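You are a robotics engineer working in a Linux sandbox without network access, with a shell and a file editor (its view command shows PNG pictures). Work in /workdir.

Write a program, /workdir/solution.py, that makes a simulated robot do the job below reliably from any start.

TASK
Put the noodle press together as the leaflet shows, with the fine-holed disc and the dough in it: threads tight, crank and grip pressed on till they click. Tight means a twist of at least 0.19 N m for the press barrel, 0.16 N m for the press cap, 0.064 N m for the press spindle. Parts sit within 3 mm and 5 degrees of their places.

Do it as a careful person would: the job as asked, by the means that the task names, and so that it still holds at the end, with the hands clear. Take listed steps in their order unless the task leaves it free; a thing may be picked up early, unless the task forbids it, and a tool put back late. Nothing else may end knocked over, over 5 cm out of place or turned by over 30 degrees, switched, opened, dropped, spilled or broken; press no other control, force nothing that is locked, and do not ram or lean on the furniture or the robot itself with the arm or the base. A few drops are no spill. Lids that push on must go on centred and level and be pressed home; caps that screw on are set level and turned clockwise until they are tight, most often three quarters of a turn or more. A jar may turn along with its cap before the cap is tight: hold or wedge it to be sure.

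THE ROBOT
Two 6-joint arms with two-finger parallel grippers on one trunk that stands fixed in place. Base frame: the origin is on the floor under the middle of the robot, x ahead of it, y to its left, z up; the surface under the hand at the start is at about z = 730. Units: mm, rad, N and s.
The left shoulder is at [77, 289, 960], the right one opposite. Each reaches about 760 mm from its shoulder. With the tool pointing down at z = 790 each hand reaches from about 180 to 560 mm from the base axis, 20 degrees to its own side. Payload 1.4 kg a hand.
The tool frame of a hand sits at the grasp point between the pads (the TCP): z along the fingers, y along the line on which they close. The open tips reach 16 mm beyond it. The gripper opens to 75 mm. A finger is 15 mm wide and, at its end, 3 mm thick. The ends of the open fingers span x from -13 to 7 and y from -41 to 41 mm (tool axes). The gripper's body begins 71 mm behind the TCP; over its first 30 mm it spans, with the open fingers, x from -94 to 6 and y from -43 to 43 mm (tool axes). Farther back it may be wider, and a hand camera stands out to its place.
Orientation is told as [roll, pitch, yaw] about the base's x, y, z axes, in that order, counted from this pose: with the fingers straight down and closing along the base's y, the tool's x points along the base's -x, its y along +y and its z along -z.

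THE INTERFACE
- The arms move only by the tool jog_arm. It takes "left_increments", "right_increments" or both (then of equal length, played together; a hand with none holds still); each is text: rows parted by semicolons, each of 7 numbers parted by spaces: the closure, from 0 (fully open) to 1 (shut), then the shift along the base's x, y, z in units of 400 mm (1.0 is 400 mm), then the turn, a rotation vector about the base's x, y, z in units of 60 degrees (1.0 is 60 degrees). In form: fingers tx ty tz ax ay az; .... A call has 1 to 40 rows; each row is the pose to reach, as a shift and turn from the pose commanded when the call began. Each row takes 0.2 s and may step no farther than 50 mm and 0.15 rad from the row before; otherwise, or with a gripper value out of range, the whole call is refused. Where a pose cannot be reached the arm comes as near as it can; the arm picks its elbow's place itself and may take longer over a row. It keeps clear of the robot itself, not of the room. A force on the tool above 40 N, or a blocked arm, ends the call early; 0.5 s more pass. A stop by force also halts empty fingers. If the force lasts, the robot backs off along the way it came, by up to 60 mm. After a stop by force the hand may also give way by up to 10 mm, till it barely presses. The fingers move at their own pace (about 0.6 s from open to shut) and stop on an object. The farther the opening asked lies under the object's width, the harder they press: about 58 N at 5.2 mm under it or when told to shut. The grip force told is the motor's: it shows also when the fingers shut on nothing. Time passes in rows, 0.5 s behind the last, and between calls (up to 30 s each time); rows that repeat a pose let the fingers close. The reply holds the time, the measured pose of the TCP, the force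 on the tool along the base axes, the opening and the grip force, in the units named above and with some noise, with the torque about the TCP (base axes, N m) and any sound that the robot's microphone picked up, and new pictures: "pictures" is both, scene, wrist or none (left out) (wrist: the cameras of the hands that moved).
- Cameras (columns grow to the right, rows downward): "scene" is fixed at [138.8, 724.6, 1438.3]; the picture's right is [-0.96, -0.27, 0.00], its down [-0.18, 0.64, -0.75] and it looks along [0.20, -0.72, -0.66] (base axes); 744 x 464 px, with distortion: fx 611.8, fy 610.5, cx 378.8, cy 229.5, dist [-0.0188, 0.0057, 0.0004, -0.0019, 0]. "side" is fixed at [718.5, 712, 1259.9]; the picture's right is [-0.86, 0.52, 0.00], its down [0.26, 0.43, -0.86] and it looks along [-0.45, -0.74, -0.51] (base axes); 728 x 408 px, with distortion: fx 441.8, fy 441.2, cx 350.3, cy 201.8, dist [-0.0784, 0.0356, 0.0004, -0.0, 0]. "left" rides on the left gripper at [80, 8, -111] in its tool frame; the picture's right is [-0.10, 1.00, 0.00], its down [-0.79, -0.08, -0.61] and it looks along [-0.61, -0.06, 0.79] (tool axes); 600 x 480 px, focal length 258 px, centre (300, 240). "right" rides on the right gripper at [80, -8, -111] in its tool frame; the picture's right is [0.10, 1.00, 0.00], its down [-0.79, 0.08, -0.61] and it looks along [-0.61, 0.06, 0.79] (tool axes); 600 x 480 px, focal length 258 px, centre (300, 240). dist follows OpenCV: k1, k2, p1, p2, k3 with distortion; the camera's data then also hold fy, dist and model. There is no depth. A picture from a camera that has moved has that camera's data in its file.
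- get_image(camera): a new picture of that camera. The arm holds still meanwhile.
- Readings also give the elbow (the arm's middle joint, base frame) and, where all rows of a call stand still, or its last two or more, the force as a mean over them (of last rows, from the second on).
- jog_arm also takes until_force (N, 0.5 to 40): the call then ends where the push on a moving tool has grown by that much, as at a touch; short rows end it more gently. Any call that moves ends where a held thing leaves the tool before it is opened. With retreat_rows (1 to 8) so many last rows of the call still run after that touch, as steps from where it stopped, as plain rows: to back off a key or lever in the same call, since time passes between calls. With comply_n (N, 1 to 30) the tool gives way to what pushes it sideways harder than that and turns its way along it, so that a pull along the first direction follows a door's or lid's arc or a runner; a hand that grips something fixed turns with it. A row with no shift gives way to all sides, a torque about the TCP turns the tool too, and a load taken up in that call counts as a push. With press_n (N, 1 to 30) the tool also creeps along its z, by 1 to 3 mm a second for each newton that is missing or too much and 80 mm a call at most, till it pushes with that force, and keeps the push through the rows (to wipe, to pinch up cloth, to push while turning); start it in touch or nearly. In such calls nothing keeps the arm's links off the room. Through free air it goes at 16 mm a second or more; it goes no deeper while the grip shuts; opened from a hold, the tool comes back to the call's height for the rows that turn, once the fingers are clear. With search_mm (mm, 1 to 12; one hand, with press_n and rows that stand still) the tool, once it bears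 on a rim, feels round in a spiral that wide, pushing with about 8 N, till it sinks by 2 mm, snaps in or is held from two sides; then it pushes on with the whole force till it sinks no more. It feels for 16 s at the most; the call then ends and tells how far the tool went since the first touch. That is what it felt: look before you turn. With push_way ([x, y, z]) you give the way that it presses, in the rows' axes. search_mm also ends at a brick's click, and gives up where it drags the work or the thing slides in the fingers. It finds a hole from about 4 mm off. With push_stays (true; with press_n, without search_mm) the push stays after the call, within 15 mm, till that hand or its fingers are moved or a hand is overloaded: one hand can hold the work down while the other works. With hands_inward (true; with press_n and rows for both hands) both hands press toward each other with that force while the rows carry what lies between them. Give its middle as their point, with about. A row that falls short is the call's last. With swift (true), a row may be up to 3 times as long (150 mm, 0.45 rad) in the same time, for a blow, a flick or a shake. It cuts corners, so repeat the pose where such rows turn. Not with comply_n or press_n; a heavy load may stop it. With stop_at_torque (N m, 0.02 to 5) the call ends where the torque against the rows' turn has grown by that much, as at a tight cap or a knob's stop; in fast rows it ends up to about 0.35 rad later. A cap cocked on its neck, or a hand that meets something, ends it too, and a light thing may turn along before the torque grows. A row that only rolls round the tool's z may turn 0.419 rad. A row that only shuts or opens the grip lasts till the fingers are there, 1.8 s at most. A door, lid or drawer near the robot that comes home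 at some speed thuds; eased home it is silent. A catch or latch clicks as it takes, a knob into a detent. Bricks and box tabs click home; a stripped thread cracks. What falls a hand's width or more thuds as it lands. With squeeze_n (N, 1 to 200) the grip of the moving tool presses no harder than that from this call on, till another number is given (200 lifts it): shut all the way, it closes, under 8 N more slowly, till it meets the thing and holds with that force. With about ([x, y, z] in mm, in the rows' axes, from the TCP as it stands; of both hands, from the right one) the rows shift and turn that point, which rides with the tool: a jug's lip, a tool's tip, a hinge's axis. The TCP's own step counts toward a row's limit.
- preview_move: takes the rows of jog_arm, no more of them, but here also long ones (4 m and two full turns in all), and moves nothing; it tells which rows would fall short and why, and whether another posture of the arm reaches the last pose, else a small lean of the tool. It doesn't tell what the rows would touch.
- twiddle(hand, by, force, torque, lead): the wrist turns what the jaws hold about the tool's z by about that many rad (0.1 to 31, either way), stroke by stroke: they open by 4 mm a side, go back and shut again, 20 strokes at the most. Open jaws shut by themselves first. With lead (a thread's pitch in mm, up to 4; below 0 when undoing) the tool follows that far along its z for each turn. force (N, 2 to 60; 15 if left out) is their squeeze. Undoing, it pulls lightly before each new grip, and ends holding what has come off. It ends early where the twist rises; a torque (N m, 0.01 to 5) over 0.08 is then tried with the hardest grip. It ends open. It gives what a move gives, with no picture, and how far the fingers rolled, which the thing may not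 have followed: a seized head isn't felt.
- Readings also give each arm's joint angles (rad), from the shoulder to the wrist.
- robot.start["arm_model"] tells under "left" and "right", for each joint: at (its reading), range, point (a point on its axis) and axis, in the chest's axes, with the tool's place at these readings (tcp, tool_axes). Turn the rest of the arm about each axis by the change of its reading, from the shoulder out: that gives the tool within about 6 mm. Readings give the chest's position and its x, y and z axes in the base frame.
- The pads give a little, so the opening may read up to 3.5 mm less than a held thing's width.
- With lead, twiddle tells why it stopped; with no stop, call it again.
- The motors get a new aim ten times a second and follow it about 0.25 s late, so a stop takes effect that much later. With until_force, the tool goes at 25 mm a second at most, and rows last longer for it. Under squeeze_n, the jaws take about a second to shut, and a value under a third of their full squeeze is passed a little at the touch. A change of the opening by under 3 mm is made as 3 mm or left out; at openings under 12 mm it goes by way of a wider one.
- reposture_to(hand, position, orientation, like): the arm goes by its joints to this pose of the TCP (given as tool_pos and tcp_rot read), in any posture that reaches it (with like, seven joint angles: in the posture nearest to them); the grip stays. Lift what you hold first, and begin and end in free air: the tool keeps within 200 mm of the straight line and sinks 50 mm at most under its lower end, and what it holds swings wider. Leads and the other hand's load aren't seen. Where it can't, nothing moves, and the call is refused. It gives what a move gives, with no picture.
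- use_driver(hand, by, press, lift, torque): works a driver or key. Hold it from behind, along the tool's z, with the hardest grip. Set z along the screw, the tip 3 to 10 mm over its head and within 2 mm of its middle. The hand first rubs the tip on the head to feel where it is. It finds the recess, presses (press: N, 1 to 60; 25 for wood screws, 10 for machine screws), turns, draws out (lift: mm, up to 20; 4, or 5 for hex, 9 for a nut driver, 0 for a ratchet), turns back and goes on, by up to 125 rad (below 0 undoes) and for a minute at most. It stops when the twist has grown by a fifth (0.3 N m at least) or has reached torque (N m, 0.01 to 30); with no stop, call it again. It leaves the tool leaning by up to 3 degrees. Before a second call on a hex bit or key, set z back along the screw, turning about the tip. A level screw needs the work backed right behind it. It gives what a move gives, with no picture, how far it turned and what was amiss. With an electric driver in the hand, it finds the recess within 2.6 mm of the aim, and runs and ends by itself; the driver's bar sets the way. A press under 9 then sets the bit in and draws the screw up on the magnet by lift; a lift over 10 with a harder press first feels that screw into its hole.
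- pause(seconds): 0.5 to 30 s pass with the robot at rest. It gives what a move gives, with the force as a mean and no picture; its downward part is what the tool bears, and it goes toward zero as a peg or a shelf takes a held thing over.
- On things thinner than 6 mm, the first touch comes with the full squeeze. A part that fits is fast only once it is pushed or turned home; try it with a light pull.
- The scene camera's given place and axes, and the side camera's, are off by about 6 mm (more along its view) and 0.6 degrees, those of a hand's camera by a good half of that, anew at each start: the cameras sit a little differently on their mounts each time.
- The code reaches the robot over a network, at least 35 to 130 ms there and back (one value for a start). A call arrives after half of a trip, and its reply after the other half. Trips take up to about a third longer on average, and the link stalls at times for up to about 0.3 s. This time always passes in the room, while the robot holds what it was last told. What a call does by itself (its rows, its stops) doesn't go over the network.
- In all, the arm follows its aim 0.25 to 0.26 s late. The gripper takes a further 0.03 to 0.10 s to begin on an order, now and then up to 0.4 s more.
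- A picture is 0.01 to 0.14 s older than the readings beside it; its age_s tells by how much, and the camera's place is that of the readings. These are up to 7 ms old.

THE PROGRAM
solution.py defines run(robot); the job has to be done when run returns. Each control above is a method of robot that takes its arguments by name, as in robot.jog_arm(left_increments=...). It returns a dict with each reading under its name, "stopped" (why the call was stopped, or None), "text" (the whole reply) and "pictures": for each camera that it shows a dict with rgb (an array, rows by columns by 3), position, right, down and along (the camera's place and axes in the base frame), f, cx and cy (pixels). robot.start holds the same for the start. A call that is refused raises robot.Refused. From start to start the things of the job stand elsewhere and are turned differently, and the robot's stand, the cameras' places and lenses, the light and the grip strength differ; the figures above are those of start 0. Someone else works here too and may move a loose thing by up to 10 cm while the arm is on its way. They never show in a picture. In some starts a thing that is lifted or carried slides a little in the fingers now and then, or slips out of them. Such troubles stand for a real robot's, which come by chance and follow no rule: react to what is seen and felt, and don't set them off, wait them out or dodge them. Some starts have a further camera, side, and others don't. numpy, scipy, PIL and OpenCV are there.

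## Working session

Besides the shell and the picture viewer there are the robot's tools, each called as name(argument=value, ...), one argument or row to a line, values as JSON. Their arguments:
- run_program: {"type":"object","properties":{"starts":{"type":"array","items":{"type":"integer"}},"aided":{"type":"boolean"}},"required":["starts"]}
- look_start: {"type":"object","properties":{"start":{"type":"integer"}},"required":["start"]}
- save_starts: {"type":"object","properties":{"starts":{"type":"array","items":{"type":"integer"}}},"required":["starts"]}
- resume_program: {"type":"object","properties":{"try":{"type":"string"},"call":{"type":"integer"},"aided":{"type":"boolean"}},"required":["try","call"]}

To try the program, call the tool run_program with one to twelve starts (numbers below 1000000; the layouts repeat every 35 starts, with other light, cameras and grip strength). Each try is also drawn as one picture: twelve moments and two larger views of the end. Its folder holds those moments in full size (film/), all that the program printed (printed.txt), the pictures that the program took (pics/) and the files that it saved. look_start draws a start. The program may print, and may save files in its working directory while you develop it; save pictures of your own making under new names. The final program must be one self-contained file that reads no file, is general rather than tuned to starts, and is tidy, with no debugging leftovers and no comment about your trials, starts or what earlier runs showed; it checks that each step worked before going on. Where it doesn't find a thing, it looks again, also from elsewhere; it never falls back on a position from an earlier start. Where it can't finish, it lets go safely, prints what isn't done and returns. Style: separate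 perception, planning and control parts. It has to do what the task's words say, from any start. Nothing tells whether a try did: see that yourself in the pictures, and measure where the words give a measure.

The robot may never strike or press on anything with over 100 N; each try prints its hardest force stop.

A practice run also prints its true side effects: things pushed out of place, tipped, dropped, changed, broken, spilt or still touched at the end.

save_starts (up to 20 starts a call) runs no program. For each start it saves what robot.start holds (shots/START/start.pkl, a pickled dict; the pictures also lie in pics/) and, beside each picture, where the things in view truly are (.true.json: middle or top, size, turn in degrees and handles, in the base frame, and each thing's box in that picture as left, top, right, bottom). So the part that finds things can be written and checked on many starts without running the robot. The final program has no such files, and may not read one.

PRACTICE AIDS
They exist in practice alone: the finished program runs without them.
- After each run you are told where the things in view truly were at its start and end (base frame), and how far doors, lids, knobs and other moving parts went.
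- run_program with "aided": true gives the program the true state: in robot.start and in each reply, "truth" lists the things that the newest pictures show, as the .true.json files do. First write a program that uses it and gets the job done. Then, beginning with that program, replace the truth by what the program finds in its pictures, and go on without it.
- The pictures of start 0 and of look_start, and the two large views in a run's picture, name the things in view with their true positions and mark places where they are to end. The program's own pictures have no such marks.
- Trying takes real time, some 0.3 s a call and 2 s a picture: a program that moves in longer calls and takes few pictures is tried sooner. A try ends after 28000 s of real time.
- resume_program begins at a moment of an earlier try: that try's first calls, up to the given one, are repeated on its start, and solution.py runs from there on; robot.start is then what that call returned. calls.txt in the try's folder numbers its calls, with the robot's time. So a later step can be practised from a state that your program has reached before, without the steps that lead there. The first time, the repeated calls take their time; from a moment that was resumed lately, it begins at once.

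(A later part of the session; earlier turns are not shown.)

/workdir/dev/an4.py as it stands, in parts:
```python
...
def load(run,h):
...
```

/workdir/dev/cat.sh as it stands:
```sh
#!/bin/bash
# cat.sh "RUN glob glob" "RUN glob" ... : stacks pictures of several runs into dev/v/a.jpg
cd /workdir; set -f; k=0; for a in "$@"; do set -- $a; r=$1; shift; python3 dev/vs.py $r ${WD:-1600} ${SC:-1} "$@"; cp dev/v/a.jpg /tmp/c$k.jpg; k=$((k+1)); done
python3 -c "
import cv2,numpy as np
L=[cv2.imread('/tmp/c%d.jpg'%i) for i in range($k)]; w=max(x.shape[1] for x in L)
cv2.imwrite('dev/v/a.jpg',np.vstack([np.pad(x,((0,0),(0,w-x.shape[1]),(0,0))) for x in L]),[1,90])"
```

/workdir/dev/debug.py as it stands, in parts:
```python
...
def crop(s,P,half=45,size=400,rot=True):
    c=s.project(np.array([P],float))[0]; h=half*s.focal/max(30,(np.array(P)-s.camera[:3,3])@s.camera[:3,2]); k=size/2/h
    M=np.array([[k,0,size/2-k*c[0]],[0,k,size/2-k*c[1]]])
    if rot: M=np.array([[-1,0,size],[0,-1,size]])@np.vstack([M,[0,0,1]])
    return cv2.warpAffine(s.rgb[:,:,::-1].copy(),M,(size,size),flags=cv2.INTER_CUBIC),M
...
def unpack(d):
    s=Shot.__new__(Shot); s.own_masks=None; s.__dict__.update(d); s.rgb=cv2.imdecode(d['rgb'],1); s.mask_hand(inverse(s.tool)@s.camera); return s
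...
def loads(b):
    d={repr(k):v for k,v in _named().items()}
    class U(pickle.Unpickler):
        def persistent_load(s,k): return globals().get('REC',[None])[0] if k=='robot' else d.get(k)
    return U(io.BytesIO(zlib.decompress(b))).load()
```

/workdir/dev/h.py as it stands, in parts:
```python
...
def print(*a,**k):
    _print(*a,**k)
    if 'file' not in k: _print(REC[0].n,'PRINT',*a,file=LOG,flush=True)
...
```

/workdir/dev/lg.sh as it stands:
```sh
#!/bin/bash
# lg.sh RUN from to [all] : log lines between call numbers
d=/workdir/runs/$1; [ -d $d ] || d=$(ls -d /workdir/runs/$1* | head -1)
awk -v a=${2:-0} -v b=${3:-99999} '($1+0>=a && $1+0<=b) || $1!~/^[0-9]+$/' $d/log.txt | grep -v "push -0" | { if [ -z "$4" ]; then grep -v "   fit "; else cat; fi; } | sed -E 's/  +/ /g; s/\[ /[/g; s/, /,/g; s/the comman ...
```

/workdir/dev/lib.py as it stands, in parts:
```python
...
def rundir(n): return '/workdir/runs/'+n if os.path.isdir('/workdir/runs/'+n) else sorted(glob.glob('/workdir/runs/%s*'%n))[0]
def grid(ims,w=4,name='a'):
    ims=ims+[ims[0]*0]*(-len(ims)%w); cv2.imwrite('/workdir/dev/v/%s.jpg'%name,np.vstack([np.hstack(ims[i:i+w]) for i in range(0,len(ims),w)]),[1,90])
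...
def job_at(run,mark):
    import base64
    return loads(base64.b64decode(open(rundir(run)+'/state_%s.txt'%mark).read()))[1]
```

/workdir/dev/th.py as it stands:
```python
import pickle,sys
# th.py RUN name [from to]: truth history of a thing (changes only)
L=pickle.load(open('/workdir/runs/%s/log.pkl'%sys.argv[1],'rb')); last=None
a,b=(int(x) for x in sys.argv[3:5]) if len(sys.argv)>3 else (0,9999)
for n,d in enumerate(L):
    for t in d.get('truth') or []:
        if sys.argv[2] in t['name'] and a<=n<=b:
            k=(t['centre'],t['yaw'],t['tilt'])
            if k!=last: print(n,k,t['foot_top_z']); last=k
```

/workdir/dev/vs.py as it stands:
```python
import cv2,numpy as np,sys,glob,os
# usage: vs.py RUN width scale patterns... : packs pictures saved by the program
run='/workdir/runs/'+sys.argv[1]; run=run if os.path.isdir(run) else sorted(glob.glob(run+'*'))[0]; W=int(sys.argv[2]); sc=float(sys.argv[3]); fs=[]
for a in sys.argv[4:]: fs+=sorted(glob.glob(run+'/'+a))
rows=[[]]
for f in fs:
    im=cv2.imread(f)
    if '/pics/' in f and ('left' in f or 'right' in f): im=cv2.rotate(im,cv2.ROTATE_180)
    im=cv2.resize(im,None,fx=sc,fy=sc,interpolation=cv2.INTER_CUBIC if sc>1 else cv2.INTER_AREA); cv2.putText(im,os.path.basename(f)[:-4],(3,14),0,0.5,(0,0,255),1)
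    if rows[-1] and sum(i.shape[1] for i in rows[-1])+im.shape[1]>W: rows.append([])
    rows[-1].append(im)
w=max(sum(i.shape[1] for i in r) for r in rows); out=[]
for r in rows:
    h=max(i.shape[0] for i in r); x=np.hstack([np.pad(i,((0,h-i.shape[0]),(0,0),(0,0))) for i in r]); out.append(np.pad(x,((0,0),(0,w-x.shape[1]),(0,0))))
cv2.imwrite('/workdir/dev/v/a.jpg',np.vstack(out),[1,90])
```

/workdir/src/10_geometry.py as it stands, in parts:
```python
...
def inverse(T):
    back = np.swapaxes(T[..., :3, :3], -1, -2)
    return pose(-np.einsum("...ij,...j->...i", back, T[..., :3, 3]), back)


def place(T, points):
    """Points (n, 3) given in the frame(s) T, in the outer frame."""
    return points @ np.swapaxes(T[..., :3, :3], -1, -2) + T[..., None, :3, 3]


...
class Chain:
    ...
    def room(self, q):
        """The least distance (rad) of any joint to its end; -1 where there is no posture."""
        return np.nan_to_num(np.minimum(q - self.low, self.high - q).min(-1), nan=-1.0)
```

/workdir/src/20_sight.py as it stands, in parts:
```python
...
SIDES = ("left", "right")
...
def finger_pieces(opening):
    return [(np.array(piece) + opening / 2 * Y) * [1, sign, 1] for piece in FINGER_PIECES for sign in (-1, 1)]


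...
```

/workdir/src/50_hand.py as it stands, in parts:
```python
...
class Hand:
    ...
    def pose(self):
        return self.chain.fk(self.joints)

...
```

```bash
cd /workdir; for s in 0 1 4 15 19 22; do echo "== $s"; grep -E "MARK .*_on|swing|inspect|MARK tighten" runs/033_start$s/log.txt | sed -E 's/  +/ /g; s/\[ /[/g; s/right pos \[[^]]*\] F \[[^]]*\] //; s/T \[[^ ]+ [^ ]+ /T /; s/\] w / w/; s/\[.stopped in row ([0-9]+).*torque.*/STOP\1/; s/\[.stopped in row ([0-9]+).*left the.*/LEFT\1/; s/ \[\]//; s/ gf.([0-9]+)\.[0-9]/ g\1/' | awk '/MARK/{printf "\n%s: ",$3; next} /swing/{printf "%s:%s%s ",$3,$5,($8 ~ /STOP|LEFT/ ? "("$8")" : ""); next}' ; echo; done
```

```text
== 0

barrel_on: -3.9:0. -3.9:0.07 -3.9:0.06 -3.9:0.25 -3.9:-0.11(STOP4) -0.5:0.39 
cap_on: -3.9:0.07 -3.9:0.04 -3.9:0.09 -3.9:0.18 -3.9:-0.2(STOP3) -0.5:0.28 -3.9:-0.12(STOP3) -0.5:0.27 -3.9:-0.05(STOP3) -0.5:0.05 -3.9:-0.14(STOP3) -0.5:0.14 -3.9:-0.13(STOP3) -0.5:0.28 -3.9:-0.03(STOP3) -0.5:0.09 -3.9:-0.03(STOP3) -0.5:0.28 -3.9:-0.11(STOP3) -0.5:0.26 -3.9:-0.1(STOP3) -0.5:0.13 -3.9:-0.16(STOP3) -0.5:0.18 -3.9:-0.04(STOP3) -0.5:0.25 -3.9:-0.06(STOP3) -0.5:0.27 -3.9:-0.06(STOP3) -0.5:0.29 
spindle_on: -3.9:0. -3.9:0.05 -3.9:0.02 -3.9:0.05 -3.9:0.01 -3.9:0.07 -3.9:-0.03(STOP11) -0.5:0.16 -3.9:-0.11(STOP3) -0.5:0.17 
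tighten: -0.1:0.44 
== 1

barrel_on: -1.1:0.03 -1.1:0.08 -1.1:0.04 -1.1:0.04 -1.1:0.05 -1.1:0.05 -1.1:0.06 -1.1:0.13 -1.1:0.03 -1.1:0.08 -1.1:0.02 -1.1:0.07 -1.1:0.04 -1.1:0.06 -1.1:-0.22(STOP5) -0.5:0.12 -1.1:0.(STOP4) -0.5:0.3 -1.1:0.01(STOP3) -0.5:0.05 -1.1:-0.02(STOP3) -0.5:0.06 -1.1:-0.14(STOP3) -0.5:0.44 
cap_on: -1.3:0.07 -1.3:0.03 -1.3:0.06 -1.3:0.09 -1.3:0.04 -1.3:0.02 -1.3:0.08 -1.3:0.06 -1.3:0.09 -1.3:0.06 -1.3:0.05 -1.3:0.22 -1.3:0.15(LEFT7) 
cap_on: -3.9:-0.05(STOP4) -0.5:0.09 -3.9:-0.09(STOP4) -0.5:0.27 -3.9:-0.24(STOP4) -0.5:0.13 -3.9:-0.2(STOP4) -0.5:0.31 
spindle_on: -3.9:0.02 -3.9:0.02 -3.9:0.02 -3.9:0.04 -3.9:0.04 -3.9:0.05 -3.9:-0.08(STOP10) -0.5:0.15 -3.9:-0.09(STOP4) -0.5:0.12 -3.9:-0.07(STOP4) -0.5:0.18 
tighten: -0.1:0.47 
== 4

barrel_on: -2.2:0.04 -2.2:0.1 -2.2:0.05 -2.2:0.06 -2.2:0.1 -2.2:0.03 -2.2:0.08 -2.2:-0.19(STOP4) -0.5:0.43 
cap_on: -3.9:0.06 -3.9:0.05 -3.9:0.05 -3.9:0.21 -3.9:-0.24(STOP4) -0.5:0.28 -3.9:-0.25(STOP4) -0.5:0.25 -3.9:-0.21(STOP3) -0.5:0.35 
spindle_on: -3.9:0.03 -3.9:0.02 -3.9:0.02 -3.9:0.01 -3.9:0.01 -3.9:0.04 -3.9:-0.1(STOP10) -0.5:0.11 -3.9:-0.11(STOP3) -0.5:0.14 -3.9:-0.06(STOP3) -0.5:0.2 
== 15

barrel_on: -1.4:0.1 -1.4:0.04 -1.4:0.05 -1.4:0.03 -1.4:0.07 -1.4:0.07 -1.4:0.06 -1.4:0.03 -1.4:0.06 -1.4:0.06 -1.4:0.1 -1.4:-0.13(STOP4) -0.5:0.19 -1.4:-0.09(STOP4) -0.5:0.37 
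cap_on: -3.9:0.05 -3.9:0.09 -3.9:0.05 -3.9:0.16 -3.9:-0.16(STOP4) -0.5:0.26 -3.9:-0.24(STOP3) -0.5:0.26 -3.9:-0.23(STOP3) -0.5:0.27 -3.9:-0.24(STOP3) -0.5:0.39 
spindle_on: -3.9:0.05 -3.9:0.07 -3.9:0.04 -3.9:0.03 -3.9:0.02 -3.9:0.01 -3.9:-0.1(STOP10) -0.5:0.09 -3.9:-0.05(STOP4) -0.5:0.14 -3.9:-0.04(STOP4) -0.5:0.17 
tighten: -0.1:0.45 
== 19

barrel_on: -1.5:0.05 -1.5:0.06 -1.5:0.08 -1.5:0.07 -1.5:0.08 -1.5:0.06 -1.5:0.06 -1.5:0.08 -1.5:0.1 -1.5:0.09 -1.5:-0.01(STOP6) -0.5:0.19 -1.5:-0.05(STOP4) -0.5:0.45 
cap_on: -1.6:0.07 -1.6:0.04 -1.6:0.04 -1.6:0.08 -1.6:0.06 -1.6:0.02 -1.6:0.05 -1.6:0.07 -1.6:0.05 -1.6:-0.29(STOP9) -1.6:-0.16(STOP4) -0.5:0.08 -1.6:-0.13(STOP3) -0.5:0.(LEFT10) 
== 22

barrel_on: -1.8:0.08 -1.8:0.07 -1.8:0.01 -1.8:0.06 -1.8:0.07 -1.8:0.06 -1.8:0.03 -1.8:0.09 -1.8:-0.11(STOP9) -0.5:0.43 
cap_on: -3.9:0.04 -3.9:0.05 -3.9:0.07 -3.9:0.21 -3.9:-0.15(STOP4) -0.5:0.32 
spindle_on: -3.9:0. -3.9:0.09 -3.9:0.02 -3.9:0.04 -3.9:0.02 -3.9:0.05 -3.9:0.(STOP10) -0.5:0.1 -3.9:-0.08(STOP4) -0.5:0.22 
```

```bash
cd /workdir; W=200 dev/lg.sh 033_start1 700 790 | cut -c1-220 | tail -32; grep -A22 "^--- 726 " runs/033_start1/texts.txt | cut -c1-330
```

```text
700 MARK crank_in t 1337 wall 1876
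701 push 6 right pos [251.2 -125.4 987.8] F [-1.1 -0.3 9.5] T [-0.13 0.09 0. ] w 17.6 gf 52.2
702 push 9 right pos [251.4 -125.6 987.5] F [-1.1 0.3 13.2] T [-0.11 0.1 -0.04] w 17.6 gf 52.3
703 push 12 right pos [251.5 -125.5 987.2] F [-0.5 -1.2 17.4] T [-0.11 0.06 -0.03] w 17.6 gf 52.1
704 push 15 right pos [251.5 -125.2 985.5] F [-1. -1.3 19.9] T [-0.08 0.05 -0.02] w 17.6 gf 51.8
705 push 18 right pos [250.3 -125.5 982.7] F [-0.2 -0.8 23.2] T [0.01 0.03 0. ] w 17.6 gf 51.7
706 push 21 right pos [250.4 -126.1 981.4] F [-2.2 -1.8 26.3] T [0.03 0.01 -0.02] w 17.6 gf 51.7 ['heard: snap']
707 push 24 right pos [250.6 -126. 981.3] F [-2.1 -2. 32.2] T [0.05 -0.08 -0.03] w 17.6 gf 52.2
716 inspect crank (array([-0.5,-0.1,0.1]),array([-1.2,0.3,-0.5]),'yaw -151.4') crank [219,-141,978] y-152 t0 [964,992]; ring [257,-81,751] y-108 t0 [742,761]
716 MARK grip t 1365 wall 1907
716 plan grip [('right',55,21,[202,-153,984],1)]
724 picked right pos [316.8 -206.8 786.5] F [1.5 0.5 -2. ] T [0.01 -0.09 0.04] w 21.6 gf 51.9 grip [301,-205,784] y97 t87 [770,798]
726 PRINT Trouble with the grip: the left hand was stopped (out of reach).
735 set down [294. -202. 750.]
776 stock missing {'spare disc 0': ([286,148,746],1.67),'spare disc 2': ([286,321,747],1.63),'grip': ([311,-204,750],1.65)}
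776 plan grip [('right',55,21,[203,-156,985],1)]
783 picked right pos [318.5 -203.8 786. ] F [2.4 0.4 -1.3] T [-0.01 -0.05 0. ] w 21.2 gf 51.5 grip [303,-203,784] y86 t88 [770,799]
785 PRINT Trouble with the grip: the left hand was stopped (out of reach).
--- 726 jog_arm {'left_increments': '28 rows, last 0.000000 -0.285973 -1.307254 0.071955 0.001509 -0.995569 -0.797385', 'pictures': 'none'}
t: 1392.7
left_tool_pos: [138.6, -51.3, 1041.0]
left_tcp_rot: [0.0, -1.075, -0.412]
left_ft_force: [0.7, 0.9, -2.3]
left_wrist_torque: [0.01, -0.01, -0.01]
left_grip_width: 74.9
left_gripper_force: 0.1
left_joint angles: [1.691, -0.012, 0.0, 1.822, 0.845, 2.574, 1.009]
left_elbow: [57.9, 283.1, 1223.9]
left hand out of reach, approached as far as the arm can: row 24 (row 24: the arm would meet the robot's body; short by 15.0 mm and 0.035 rad)
right_tool_pos: [196.6, -159.1, 1034.0]
right_tcp_rot: [0.029, -0.936, 1.225]
right_ft_force: [0.7, -1.2, 0.7]
right_wrist_torque: [-0.02, 0.03, -0.03]
right_grip_width: 21.6
right_gripper_force: 52.3
right_joint angles: [0.347, -0.82, 0.0, 2.288, 0.984, 0.88, -0.635]
right_elbow: [-102.8, -359.0, 1139.8]
left joints allow a turn about the tool's z of: [0.0, -1.047]
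chest position: [-0.0, 0.0, 960.1]
chest axes: [[1.0, 0.0, 0.0], [0.0, 1.0, 0.0], [0.0, 0.0, 1.0]]
wall 0.9
```

```bash
cd /workdir; W=200 dev/lg.sh 033_start4 75 95 | tail; grep -A22 "^--- 94 " runs/033_start4/texts.txt | cut -c1-330 | grep -v "^right"; W=200 dev/lg.sh 033_start4 330 410 | tail -22;  W=200 dev/lg.sh 033_start4 700 720 | tail;  grep -A22 "^--- 716 " runs/033_start4/texts.txt | cut -c1-330 | grep -v "^left"
```

```text
76 picked right pos [450.6 -101.6 785.9] F [0.1 0. -4.1] T [-0.02 -0.05 -0.01] w 61.4 gf 51.5 ring [451,-45,771] y-90 t2 [759,783]
81 set down [348. -186. 742.]
81 plan barrel [('right',70,51,[384,18,742],1),('left',35,51,[348,-186,757],1)]
83 plan barrel
83 plan barrel [('left',-35,50,[348,-186,757],1)]
86 plan barrel [('left',-35,50,[348,-186,757],1)]
93 picked left pos [286.7 -147.6 777.4] F [1.1 -1.3 -5.9] T [-0.01 -0.05 -0.07] w 49.3 gf 49.8 barrel [281,-168,771] y-15 t87 [734,807]
94 PRINT Trouble with the barrel: the left hand was stopped (out of reach).
--- 94 jog_arm {'left_increments': '33 rows, last 1.000000 0.163330 -0.069891 0.210656 0.608830 1.975602 2.152456', 'pictures': 'none'}
t: 201.8
left_tool_pos: [357.5, -172.7, 904.1]
left_tcp_rot: [0.047, 0.553, 1.014]
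left_ft_force: [-0.7, 0.6, -1.2]
left_wrist_torque: [0.02, -0.04, 0.02]
left_grip_width: 49.3
left_gripper_force: 50.3
left_joint angles: [0.787, 1.265, 0.0, 0.318, 1.471, 1.021, 1.812]
left_elbow: [252.0, 108.0, 1039.1]
left hand out of reach, approached as far as the arm can: row 33 (row 33: joint 4 at its end (1 is at the shoulder); short by 22.0 mm and 0.017 rad)
left joints allow a turn about the tool's z of: [0.0, 0.0]
chest position: [-0.1, 0.2, 959.8]
chest axes: [[1.0, 0.0, 0.0], [0.0, 1.0, 0.0], [0.0, 0.0, 1.0]]
wall 1.5
334 picked left pos [587.5 158.9 792.2] F [-0.3 -0.4 -2.8] T [-0.02 -0.03 0. ] w 15.0 gf 30.6 piston [584,172,774] y-70 t2 [761,787]
339 off [8. -1.6 25.1] [-0.2 -0.4 -103.7] F [-1.1 1.1 0.3] piston [357,-174,896] y-91 t1 [883,908]; barrel [354,-182,804] y-19 t0 [749,859]
344 off [2. -1.3 4.6] [0.5 0.2 -103.6] F [-0.4 4.2 0.1] piston [355,-180,875] y-90 t1 [863,888]; barrel [354,-182,804] y-19 t0 [749,859]
347 off [-0.5 0.6 3.2] [0.7 0.4 -103.8] F [0.8 -0.1 -0.2] piston [353,-182,874] y-91 t1 [862,886]; barrel [354,-182,804] y-19 t0 [749,859]
347 MARK piston_over t 654 wall 804
350 off [-0.1 0.7 -8.2] [0.7 0.3 -103.8] F [-0.3 0.1 0.7] piston [353,-182,862] y-90 t1 [850,875]; barrel [354,-182,804] y-19 t0 [749,859]
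350 enter True left pos [345.8 -191.9 884.5] F [-0.3 0.1 0.7] T [0.04 0.05 -0.02] w 15.0 gf 30.6
350 PRINT Trouble with the piston: there is no free way for the right hand.
355 PRINT While freeing the hands: the left hand was stopped (the piston slipped out).
400 stock missing {'spare disc 0': ([332,93,749],1.67),'spare disc 2': ([337,264,746],1.63),'grip': ([342,-456,753],1.71),'cap': ([274,-20,760],1.64),'spindle': ([500,-374,799],1.57),'crank': ([389,-3
400 plan piston [('left',40,16,[350,-189,851],1)]
407 picked left pos [551.4 49.9 793.1] F [0.9 -0.5 -2.2] T [-0.01 -0.03 0.04] w 14.7 gf 26.5 piston [548,64,774] y-78 t2 [761,787]
408 PRINT Trouble with the piston: the left hand was stopped (the piston slipped out).
707 inspect spindle (array([-0.2,0.1,-0.1]),array([0.1,0.2,0. ]),'yaw 26.9') spindle [355,-185,916] y-59 t0 [857,976]; ring [367,-136,751] y-104 t0 [742,761]
707 MARK crank t 1326 wall 1661
707 plan crank [('right',10,19,[351,-192,968],1)]
715 picked right pos [390.1 -350.2 797.6] F [-0.3 -0.1 -2.4] T [0.03 -0.03 0.02] w 18.2 gf 51.7 crank [398,-366,794] y-89 t0 [780,808]
716 PRINT Trouble with the crank: the right hand was stopped (out of reach).
716 ENOUGH
716 END wall 1684
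--- 716 jog_arm {'right_increments': '22 rows, last 1.000000 -0.119483 0.402773 0.523392 -0.196094 0.131607 -1.027906', 'pictures': 'none'}
t: 1352.9
right_tool_pos: [369.9, -183.7, 1006.0]
right_tcp_rot: [0.002, 0.005, 0.518]
right_ft_force: [-0.9, -0.6, -1.4]
right_wrist_torque: [0.06, 0.01, 0.05]
right_grip_width: 17.9
right_gripper_force: 51.5
right_joint angles: [0.377, 0.419, 0.0, 1.213, 1.515, 1.569, -0.141]
right_elbow: [178.9, -253.0, 1201.1]
right hand out of reach, approached as far as the arm can: row 22 (row 22: joint 4 at its end (1 is at the shoulder); short by 18.0 mm and 0.07 rad)
right joints allow a turn about the tool's z of: [2.269, -1.92]
chest position: [-0.1, 0.2, 959.8]
chest axes: [[1.0, 0.0, 0.0], [0.0, 1.0, 0.0], [0.0, 0.0, 1.0]]
```

```bash
cd /workdir; grep -h "out of reach" runs/0{2,3}*/texts.txt | sed -E 's/.*\(row [0-9]+: //; s/; short.*//' | sort | uniq -c; for f in runs/0{1,2,3}*/texts.txt; do grep -B9 "would meet the robot" $f | grep -E "^(left|right)_(tool_pos|tcp_rot)|would meet" | tr '\n' ' ' | sed -E 's/hand out of reach, approached as far as the arm can: row [0-9]+ \(row [0-9]+: the arm would meet the robot.s//g; s/rad\) /\n/g' | cut -c1-150 | sed "s|^|$(basename $(dirname $f)) |" ; done | head -30; cd dev; cat > q.py <<'E'
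from lib import *
j=job_at('033_start4','crank')
for s in SIDES:
    print(s,j.room.calibration.errors[s][:6].round(3), j.room.chains[s].low, j.room.chains[s].high)
E
OMP_NUM_THREADS=1 python3 q.py
```

```text
      4 joint 4 at its end (1 is at the shoulder)
      3 the arm can't take that pose from this posture
      3 the arm would meet the other arm
      4 the arm would meet the robot's body
033_start1 left_tool_pos: [138.6, -51.3, 1041.0] left_tcp_rot: [0.0, -1.075, -0.412] left  body; short by 15.0 mm and 0.035 
033_start1 left_tool_pos: [140.5, -53.1, 1039.8] left_tcp_rot: [0.009, -1.063, -0.416] left  body; short by 19.0 mm and 0.052 
033_start1 right_tool_pos: [195.4, -158.8, 992.3] right_tcp_rot: [-0.052, -0.988, 0.239] right  body; short by 4.0 mm and 0.017 
033_start1 left_tool_pos: [124.4, -102.6, 1097.2] left_tcp_rot: [-0.164, -0.946, -0.307] left  body; short by 6.0 mm and 0.017 
left [ 0.02  0.01 -0.03 -0.01 -0.    0.01] [-2.58 -1.54  0.03 -1.54  0.03 -2.06] [3.02 2.06 3.05 1.54 3.11 2.06]
right [-0.03 -0.01 -0.01  0.03 -0.01 -0.02] [-2.58 -1.54  0.03 -1.54  0.03 -2.06] [3.02 2.06 3.05 1.54 3.11 2.06]
```

```bash
cd /workdir; for n in 352 353 354 355 408; do grep -A16 "^--- $n " runs/033_start4/texts.txt | grep -E "^---|left_tool_pos|left_grip|stopped|heard|left_ft" | tr '\n' ' ' | cut -c1-420; echo; done; W=200 dev/lg.sh 033_start22 285 305 | tail -5; for n in 300 301 302; do grep -A16 "^--- $n " runs/033_start22/texts.txt | grep -E "^---|right_tool_pos|right_grip|stopped|heard|right_ft" | tr '\n' ' ' | cut -c1-420; echo; done; W=200 dev/lg.sh 033_start22 630 730 | tail -50
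```

```text
--- 352 jog_arm {'right_increments': '22 rows, last 0.000000 -0.107084 -0.372139 0.134719 -0.154957 0.937174 -1.217565', 'pictures': 'none'} left_tool_pos: [353.0, -180.3, 884.4] left_ft_force: [0.8, 0.2, 0.4] left_grip_width: 15.0 left_gripper_force: 30.8 

--- 353 jog_arm {'left_increments': '3 rows, last 1.000000 0.005851 0.000451 0.029714 -0.008415 -0.004820 -0.004109', 'pictures': 'none'} left_tool_pos: [354.1, -179.2, 884.6] left_ft_force: [-0.6, 1.5, -1.5] left_grip_width: 15.0 left_gripper_force: 31.2 

--- 354 jog_arm {'left_increments': '6 rows, last 1.000000 -0.000180 0.000337 0.128598 -0.012126 -0.006473 0.000000', 'pictures': 'none'} left_tool_pos: [354.2, -179.7, 921.8] left_ft_force: [-0.5, 0.7, -2.2] left_grip_width: 15.0 left_gripper_force: 30.2 

--- 355 jog_arm {'left_increments': '19 rows, last 1.000000 0.592425 0.882692 -0.349417 0.000726 0.011262 0.334570', 'pictures': 'none'} left_tool_pos: [576.0, 97.6, 837.3] left_ft_force: [0.5, 0.8, -0.1] left_grip_width: 0.0 left_gripper_force: 40.2 

--- 408 jog_arm {'left_increments': '15 rows, last 1.000000 -0.500651 -0.603031 0.266158 0.030289 0.019375 -0.308452', 'pictures': 'none'} left_tool_pos: [350.1, -161.4, 960.9] left_ft_force: [0.1, -0.7, 0.0] left_grip_width: 0.0 left_gripper_force: 36.8 

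294 inspect dough None dough [331,-188,789] y30 t0 [748,830]; ring [346,-142,751] y-107 t0 [742,761]
294 MARK piston t 620 wall 788
294 plan piston [('right',0,16,[325,-186,851],1)]
301 picked right pos [294.7 97.1 797.2] F [-0.7 -0.5 -3.4] T [0.02 -0.06 -0.01] w 15.0 gf 29.7 piston [307,94,780] y73 t0 [768,792]
302 PRINT Trouble with the piston: the right hand was stopped (the piston slipped out).
--- 300 jog_arm {'right_increments': '4 rows, last 1.000000 0.007054 0.009555 0.124665 0.019226 -0.014192 -0.000000', 'pictures': 'none'} right_tool_pos: [304.1, 100.9, 802.7] right_ft_force: [-0.7, -0.5, -3.4] right_grip_width: 15.0 right_gripper_force: 29.7 

--- 301 get_image {'camera': 'right'} --- 302 jog_arm {'right_increments': '15 rows, last 1.000000 0.066878 -0.738144 0.237574 -0.016995 -0.057320 0.523279', 'pictures': 'none'} right_tool_pos: [338.9, 29.7, 857.3] right_ft_force: [1.1, 1.2, 0.1] 

--- 302 jog_arm {'right_increments': '15 rows, last 1.000000 0.066878 -0.738144 0.237574 -0.016995 -0.057320 0.523279', 'pictures': 'none'} right_tool_pos: [338.9, 29.7, 857.3] right_ft_force: [1.1, 1.2, 0.1] right_grip_width: 0.0 right_gripper_force: 39.4 

631 off [-0.5 -0.4 7.1] [0.2 0.3 0.2] F [2.4 0.1 1.7] crank [311,-202,995] y-156 t1 [981,1009]; spindle [334,-193,916] y-62 t0 [857,976]
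631 MARK crank_over t 1291 wall 1670
634 off [-0.3 -0.1 -8.2] [0.4 0.7 -3.9] F [0.7 0.4 0. ] crank [311,-203,980] y-156 t1 [965,994]; spindle [334,-193,916] y-62 t0 [857,976]
634 enter True right pos [327. -190.3 982.4] F [0.7 0.4 0. ] T [-0.03 0.05 0.02] w 17.9 gf 50.8
635 MARK crank_in t 1300 wall 1683
636 push 6 right pos [326.9 -191.2 980.9] F [-0.7 -0.2 7.8] T [-0.04 0.03 0.01] w 17.9 gf 50.6
637 push 9 right pos [326.4 -190.7 980. ] F [-0.4 -0.3 13.2] T [-0.09 0.13 -0.01] w 17.9 gf 50.8
638 push 12 right pos [326.5 -190.6 979.9] F [0.3 -0.4 18.7] T [-0.08 0.24 0. ] w 17.9 gf 51.3
639 push 15 right pos [326.4 -190.6 978.7] F [-1.5 -0.5 19.4] T [-0.11 0.23 -0.01] w 17.9 gf 50.6
640 push 18 right pos [326.1 -190.8 976.1] F [-2.2 -0.8 22.9] T [-0.13 0.24 0. ] w 17.9 gf 50.7
641 push 21 right pos [325.3 -191.2 974.2] F [-1.7 -0.9 26.2] T [-0.21 0.31 0.03] w 17.9 gf 51.3
642 push 24 right pos [324.9 -191.3 973.7] F [-0.4 -0.7 30.7] T [-0.24 0.39 0.03] w 17.9 gf 51.2
643 push 27 right pos [325.1 -191. 973.3] F [-3.3 -1.3 34.5] T [-0.24 0.4 0.04] w 17.9 gf 50.7
644 push 30 right pos [325. -190.9 972.6] F [-2.6 -1.7 37.1] T [-0.24 0.4 0.06] w 17.9 gf 51.2
650 off [1.6 -0.2 19.8] [0.3 0. -8.1] F [-2.4 0.1 -2.8] crank [310,-203,1008] y-156 t0 [993,1022]; spindle [334,-193,916] y-62 t0 [857,976]
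654 off [-0.7 -0.1 9.7] [0.3 -0. -0.2] F [1.2 0.6 0.1] crank [313,-205,998] y-148 t0 [983,1012]; spindle [334,-193,916] y-62 t0 [857,976]
654 MARK crank_over t 1326 wall 1724
657 off [-0.1 0.1 -8.1] [0.4 0.2 3.6] F [2.4 0.2 1.9] crank [313,-206,980] y-149 t0 [965,994]; spindle [334,-193,916] y-62 t0 [857,976]
657 enter True right pos [327.3 -189.7 982.2] F [2.4 0.2 1.9] T [0.01 0.03 0.04] w 17.9 gf 51.6
658 MARK crank_in t 1336 wall 1740
659 push 6 right pos [326.8 -190.1 980.7] F [-0.9 -0.8 9.7] T [-0.07 0.07 0. ] w 17.9 gf 50.8
660 push 9 right pos [327.3 -190.9 980. ] F [-0.6 -0.9 13.5] T [0. 0.03 0.03] w 17.9 gf 51.4
661 push 12 right pos [327.1 -190.8 979.6] F [-2.1 -0.6 16.9] T [-0.05 0.04 0. ] w 17.9 gf 51.0
662 push 15 right pos [327.1 -190.4 979. ] F [-1.2 -0.8 20.4] T [-0.08 0.1 0.01] w 17.9 gf 51.0
663 push 18 right pos [326.1 -190.9 975.3] F [-1.3 -1.5 22.3] T [-0.12 0.2 -0.02] w 17.9 gf 51.1
664 push 21 right pos [325.4 -190.5 973.9] F [-2.1 -1.1 27.8] T [-0.18 0.19 -0.01] w 17.9 gf 51.4
665 push 24 right pos [325.4 -190.4 973.7] F [-0.7 -1.4 32.8] T [-0.11 0.31 -0.01] w 17.9 gf 50.6
666 push 27 right pos [325.5 -190.6 973.4] F [-2.6 -1.1 33.4] T [-0.18 0.29 0.03] w 17.9 gf 51.0
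667 push 30 right pos [325.6 -190.7 972.9] F [-2.8 -1.6 36.5] T [-0.16 0.27 0.03] w 17.9 gf 51.4
669 PRINT Trouble with the crank: the crank does not go in.
677 set down [445. -285. 749.]
720 stock missing {'spare disc 1': ([368,154,748],1.64),'spare disc 2': ([365,326,746],1.63),'grip': ([447,-194,752],1.66),'crank': ([445,-305,758],1.36)}
720 plan crank [('right',20,19,[328,-190,968],1)]
726 PRINT Trouble with the crank: the right hand was stopped (the crank slipped out).
726 ENOUGH
726 END wall 1833
```

```bash
cd /workdir; W=200 dev/lg.sh 033_start22 560 636 | grep -v swing | grep -v " press \[" | tail -22; for n in $(seq 645 649) 668 669; do grep -A18 "^--- $n " runs/033_start22/texts.txt | grep -E "^--- $n|right_tool_pos|right_grip_w|stopped|heard|right_ft" | tr '\n' ' ' | sed -E 's/right_//g' | cut -c1-300; echo; done; ls runs/033_start22/v6[0-9]*; python3 dev/th.py 033_start22 crank 620 726 | tail -12
```

```text
603 off [-0.4 -0.5 9.1] [0.1 0. -0.1] F [1.5 1.7 2.2] crank [312,-204,997] y-152 t0 [983,1011]; spindle [334,-193,916] y-62 t0 [857,976]
603 MARK crank_over t 1249 wall 1613
606 off [0. -0.2 -7.4] [0.5 0.2 -0.1] F [1.5 -0.8 1.2] crank [311,-204,980] y-152 t1 [966,995]; spindle [334,-193,916] y-62 t0 [857,976]
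606 enter True right pos [326.9 -189.5 982.8] F [1.5 -0.8 1.2] T [0.02 0.05 0.08] w 17.9 gf 50.6
607 MARK crank_in t 1258 wall 1627
608 push 6 right pos [326.7 -189.8 981. ] F [-1.9 -0.5 6.8] T [0. -0.01 0.02] w 17.9 gf 51.3
609 push 9 right pos [326.6 -189.9 980.7] F [0.2 -0.7 13.5] T [-0.01 0.03 -0.04] w 17.9 gf 51.3
610 push 12 right pos [326.6 -189.8 979.9] F [-2. -1.1 14.2] T [0. 0.07 0.03] w 17.9 gf 50.7
611 push 15 right pos [326.5 -189.8 979.7] F [-0.8 -1.1 18.6] T [-0.05 0.11 0.05] w 17.9 gf 51.0
612 push 18 right pos [325.8 -189.9 977.7] F [0.9 -0.9 22.5] T [-0.05 0.12 -0.01] w 17.9 gf 51.1
613 push 21 right pos [325. -190.2 974.4] F [-0.8 -1.5 23.7] T [-0.03 0.11 0. ] w 17.9 gf 51.1
614 push 24 right pos [325.4 -190.2 973.9] F [-0.9 -0.9 32. ] T [-0.13 0.27 0.05] w 17.9 gf 50.9
615 push 27 right pos [325.1 -190.3 973.3] F [-2.6 -1. 31.7] T [-0.11 0.3 0.01] w 17.9 gf 50.7
616 push 30 right pos [325.1 -190.1 973.1] F [-2.4 -1.9 36.2] T [-0.16 0.3 0.01] w 17.9 gf 50.9
622 off [0.8 -0.7 20.1] [1. -0.2 4.1] F [-1.2 -1.1 -1.8] crank [311,-204,1008] y-152 t0 [994,1022]; spindle [334,-193,916] y-62 t0 [857,976]
626 off [-0.8 0.3 9.4] [-0.1 -0.1 -0.1] F [1.4 -0.9 1.2] crank [312,-203,997] y-156 t1 [983,1011]; spindle [334,-193,916] y-62 t0 [857,976]
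631 off [-0.5 -0.4 7.1] [0.2 0.3 0.2] F [2.4 0.1 1.7] crank [311,-202,995] y-156 t1 [981,1009]; spindle [334,-193,916] y-62 t0 [857,976]
631 MARK crank_over t 1291 wall 1670
634 off [-0.3 -0.1 -8.2] [0.4 0.7 -3.9] F [0.7 0.4 0. ] crank [311,-203,980] y-156 t1 [965,994]; spindle [334,-193,916] y-62 t0 [857,976]
634 enter True right pos [327. -190.3 982.4] F [0.7 0.4 0. ] T [-0.03 0.05 0.02] w 17.9 gf 50.8
635 MARK crank_in t 1300 wall 1683
636 push 6 right pos [326.9 -191.2 980.9] F [-0.7 -0.2 7.8] T [-0.04 0.03 0.01] w 17.9 gf 50.6
--- 645 jog_arm {'increments': '7 rows, last 1.000000 0.108217 0.039341 0.159804 0.098926 -0.260648 0.002454', 'pictures': 'none'} tool_pos: [332.5, -189.0, 982.0] ft_force: [0.3, -0.3, 7.4] grip_width: 17.9 

--- 646 jog_arm {'increments': '7 rows, last 1.000000 0.003436 0.001286 0.097980 0.001133 -0.003029 0.000000', 'pictures': 'none'} tool_pos: [331.5, -189.7, 1009.9] ft_force: [-2.4, 0.1, -2.8] grip_width: 17.9 

--- 647 jog_arm {'left_increments': '21 rows, last 0.000000 0.027521 -1.302505 0.160602 -0.246385 -0.787648 -1.364019', 'pictures': 'none'} tool_pos: [331.7, -189.6, 1010.2] ft_force: [-0.9, -0.8, -1.4] grip_width: 17.9 

--- 648 get_image {'camera': 'left'} 

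--- 649 get_image {'camera': 'right'} tool_pos: [334.3, -188.9, 1003.8] ft_force: [2.5, 0.4, 1.2] 

--- 668 jog_arm {'increments': '7 rows, last 1.000000 0.108710 0.037570 0.159493 0.100929 -0.260929 0.001832', 'pictures': 'none'} tool_pos: [333.1, -189.7, 982.0] ft_force: [-1.6, 0.3, 7.0] grip_width: 17.9 

--- 669 jog_arm {'increments': '7 rows, last 1.000000 0.003115 0.001144 0.096666 0.000769 -0.002094 -0.000000', 'pictures': 'none'} tool_pos: [331.1, -190.6, 1009.5] ft_force: [-0.9, -0.1, -2.5] grip_width: 17.9 

runs/033_start22/v603_crank_ring.jpg
runs/033_start22/v606_crank_ring.jpg
runs/033_start22/v622_crank_ring.jpg
runs/033_start22/v622_ring.jpg
runs/033_start22/v626_crank_ring.jpg
runs/033_start22/v631_crank_ring.jpg
runs/033_start22/v634_crank_ring.jpg
runs/033_start22/v650_crank_ring.jpg
runs/033_start22/v650_ring.jpg
runs/033_start22/v654_crank_ring.jpg
runs/033_start22/v657_crank_ring.jpg
runs/033_start22/v674_crank.jpg
721 ([449.0, -313.0, 764.0], -90.0, 0) [750.0, 778.0]
721 ([452.0, -198.0, 753.0], -33.0, 88) [741.0, 765.0]
722 ([449.0, -313.0, 764.0], -90.0, 0) [750.0, 778.0]
722 ([452.0, -198.0, 753.0], -33.0, 88) [741.0, 765.0]
723 ([449.0, -313.0, 764.0], -90.0, 0) [750.0, 778.0]
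723 ([452.0, -198.0, 753.0], -33.0, 88) [741.0, 765.0]
724 ([449.0, -313.0, 764.0], -90.0, 0) [750.0, 778.0]
724 ([452.0, -198.0, 753.0], -33.0, 88) [741.0, 765.0]
725 ([448.0, -313.0, 764.0], -90.0, 1) [750.0, 778.0]
725 ([452.0, -198.0, 753.0], -33.0, 88) [741.0, 765.0]
726 ([450.0, -308.0, 764.0], -92.0, 0) [750.0, 778.0]
726 ([452.0, -198.0, 753.0], -33.0, 88) [741.0, 765.0]
```

```bash
cd /workdir; W=220 dev/lg.sh 033_start22 585 603 all | cut -c1-200; grep -h "picked.*crank \[" runs/033_start*/log.txt | cut -c1-170; dev/cat.sh "033_start22 v606_* v603_*" "033_start1 v699_* v696_*"
```

```text
585 push 9 right pos [327.1 -190.9 980.5] F [-0.4 -1.1 13.3] T [-0.06 0.06 0.01] w 17.9 gf 50.6
586 push 12 right pos [326.7 -190.5 979.8] F [-1.4 -0.8 16.6] T [-0.04 0.07 0.01] w 17.9 gf 51.2
587 push 15 right pos [326.8 -190.7 979.3] F [-1.3 -0.5 19.5] T [-0.07 0.08 0.02] w 17.9 gf 51.1
588 push 18 right pos [326.8 -190.5 977. ] F [-0.6 -1.4 20.3] T [-0.06 0.06 0. ] w 17.9 gf 50.8
589 push 21 right pos [325.5 -191.1 974.4] F [-1.1 -0.6 24.1] T [-0.07 0.12 0.01] w 17.9 gf 51.3
590 push 24 right pos [325.5 -191.1 973.9] F [-3.1 -2.2 27.4] T [-0.07 0.1 0.02] w 17.9 gf 51.1
591 push 27 right pos [325.5 -191. 973.1] F [-2.4 -2.4 32.1] T [-0.12 0.1 0.05] w 17.9 gf 50.9
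592 push 30 right pos [325.6 -191. 972.7] F [-3.7 -2.1 35.7] T [-0.18 0.12 -0.01] w 17.9 gf 51.1
598 fit ring [0.5 -1.2 0.3] [-0.1 -0.3 0. ] m 0.78 s 0.81
598 fit ring [1.1 0.2 -0.4] [0.7 0.1 -0.8] m 0.81 s 0.57
598 fit crank [-0.1 -0.1 0.1] [-0. -0.2 0.1] m 0.74 s 1.00
598 fit ring [-0.2 0.2 0.1] [-0.1 -0.1 -0. ] m 0.80 s 0.81
598 off [0.2 0.4 20.3] [0.2 -0.3 0.2] F [-3.1 -1.2 -3.2] crank [312,-205,1008] y-152 t0 [994,1023]; spindle [334,-193,916] y-62 t0 [857,976]
603 fit crank [0.1 -0. -0.1] [0. 0.1 -0.1] m 0.71 s 1.00
603 fit ring [-0.4 0.5 -0.1] [0. -0.2 -0. ] m 0.81 s 0.80
603 off [-0.4 -0.5 9.1] [0.1 0. -0.1] F [1.5 1.7 2.2] crank [312,-204,997] y-152 t0 [983,1011]; spindle [334,-193,916] y-62 t0 [857,976]
603 MARK crank_over t 1249 wall 1613
529 picked right pos [ 344.1 -342.8  798.3] F [-0.1 -0.2 -3.1] T [-0.01 -0.09  0.04] w 17.8 gf 58.1 [] crank [351, -365, 795] y-91 t1 [781, 809]
683 picked right pos [ 363.3 -288.7  799. ] F [-1.  -1.  -2.2] T [ 0.04 -0.09  0.03] w 17.6 gf 52.0 [] crank [351, -315, 796] y-90 t0 [781, 810]
535 picked right pos [ 408.6 -385.7  796.9] F [ 0.3 -0.1 -1.3] T [ 0.02 -0.03  0.02] w 18.0 gf 56.6 [] crank [397, -413, 793] y-94 t0 [779, 807]
570 picked right pos [ 445.4 -287.1  795.6] F [ 2.1 -0.2 -2. ] T [ 0.06 -0.06  0.04] w 17.9 gf 50.7 [] crank [450, -316, 795] y-89 t0 [781, 809]
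715 picked right pos [ 390.1 -350.2  797.6] F [-0.3 -0.1 -2.4] T [ 0.03 -0.03  0.02] w 18.2 gf 51.7 [] crank [398, -366, 794] y-89 t0 [780, 808]
```

View /workdir/dev/v/a.jpg

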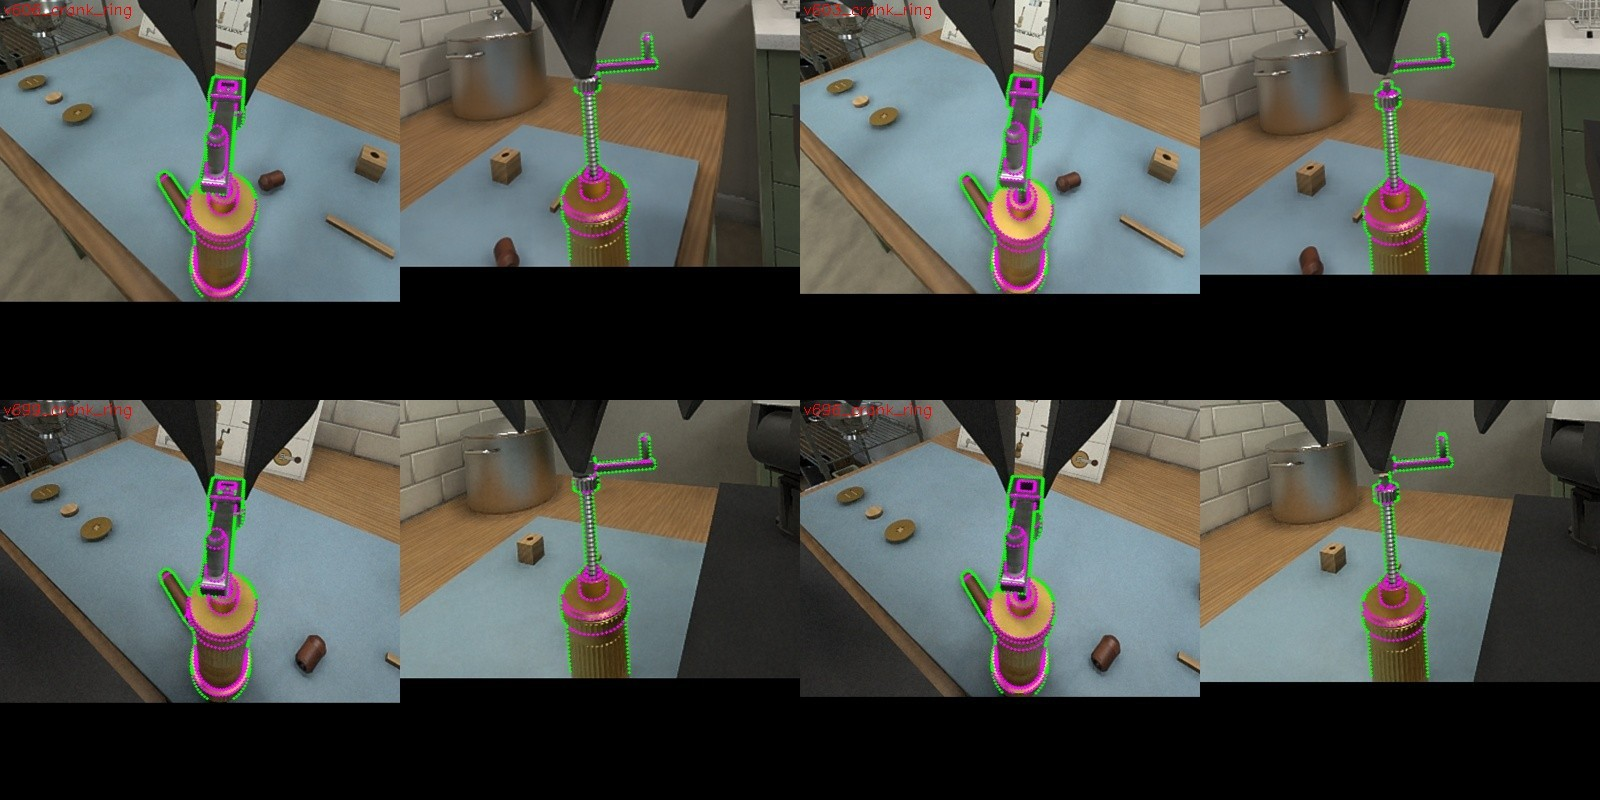

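```bash
cd /workdir/dev; cat > q.py <<'E'
from lib import *
ims=[]
for r in ['033_start0','033_start1','033_start15','033_start22']:
    j=job_at(r,'crank_in'); h=j.mover.hands['right']
    tips=place(inverse(h.cargo.pose),np.vstack(finger_pieces(h.opening)[:2]))
    print(r,'low %.1f'%tips[:,2].min(),'tilt %.0f'%np.degrees(h.hold.tilt),tips[[0,1]].round(1).tolist(), 'planned',place(h.cargo.grasp,np.vstack(finger_pieces(h.opening)[:2]))[:,2].min().round(1))
    F=[loads(x) for x in pickle.load(open(rundir(r)+'/fits.pkl','rb'))]
    f=[f for f in F if f['label']=='crank_ring'][-1]
    s=unpack(f['shots'][1]); s.camera=f['cams'][1]; ims.append(crop(s,f['bs'][0].pose[:3,3],28,400)[0])
grid(ims,4)
E
OMP_NUM_THREADS=1 python3 q.py
```

```text
033_start0 low -2.5 tilt 10 [[1.9, 8.4, -2.5], [-14.8, 8.6, 0.7]] planned 1.5
033_start1 low -0.7 tilt 20 [[-0.5, 8.5, -0.6], [-16.5, 8.6, 5.2]] planned 1.5
033_start15 low -1.0 tilt 10 [[2.0, 8.8, -1.0], [-14.7, 8.8, 2.2]] planned 1.5
033_start22 low -4.2 tilt 20 [[0.7, 8.6, -4.1], [-15.3, 8.8, 1.9]] planned 1.5
```

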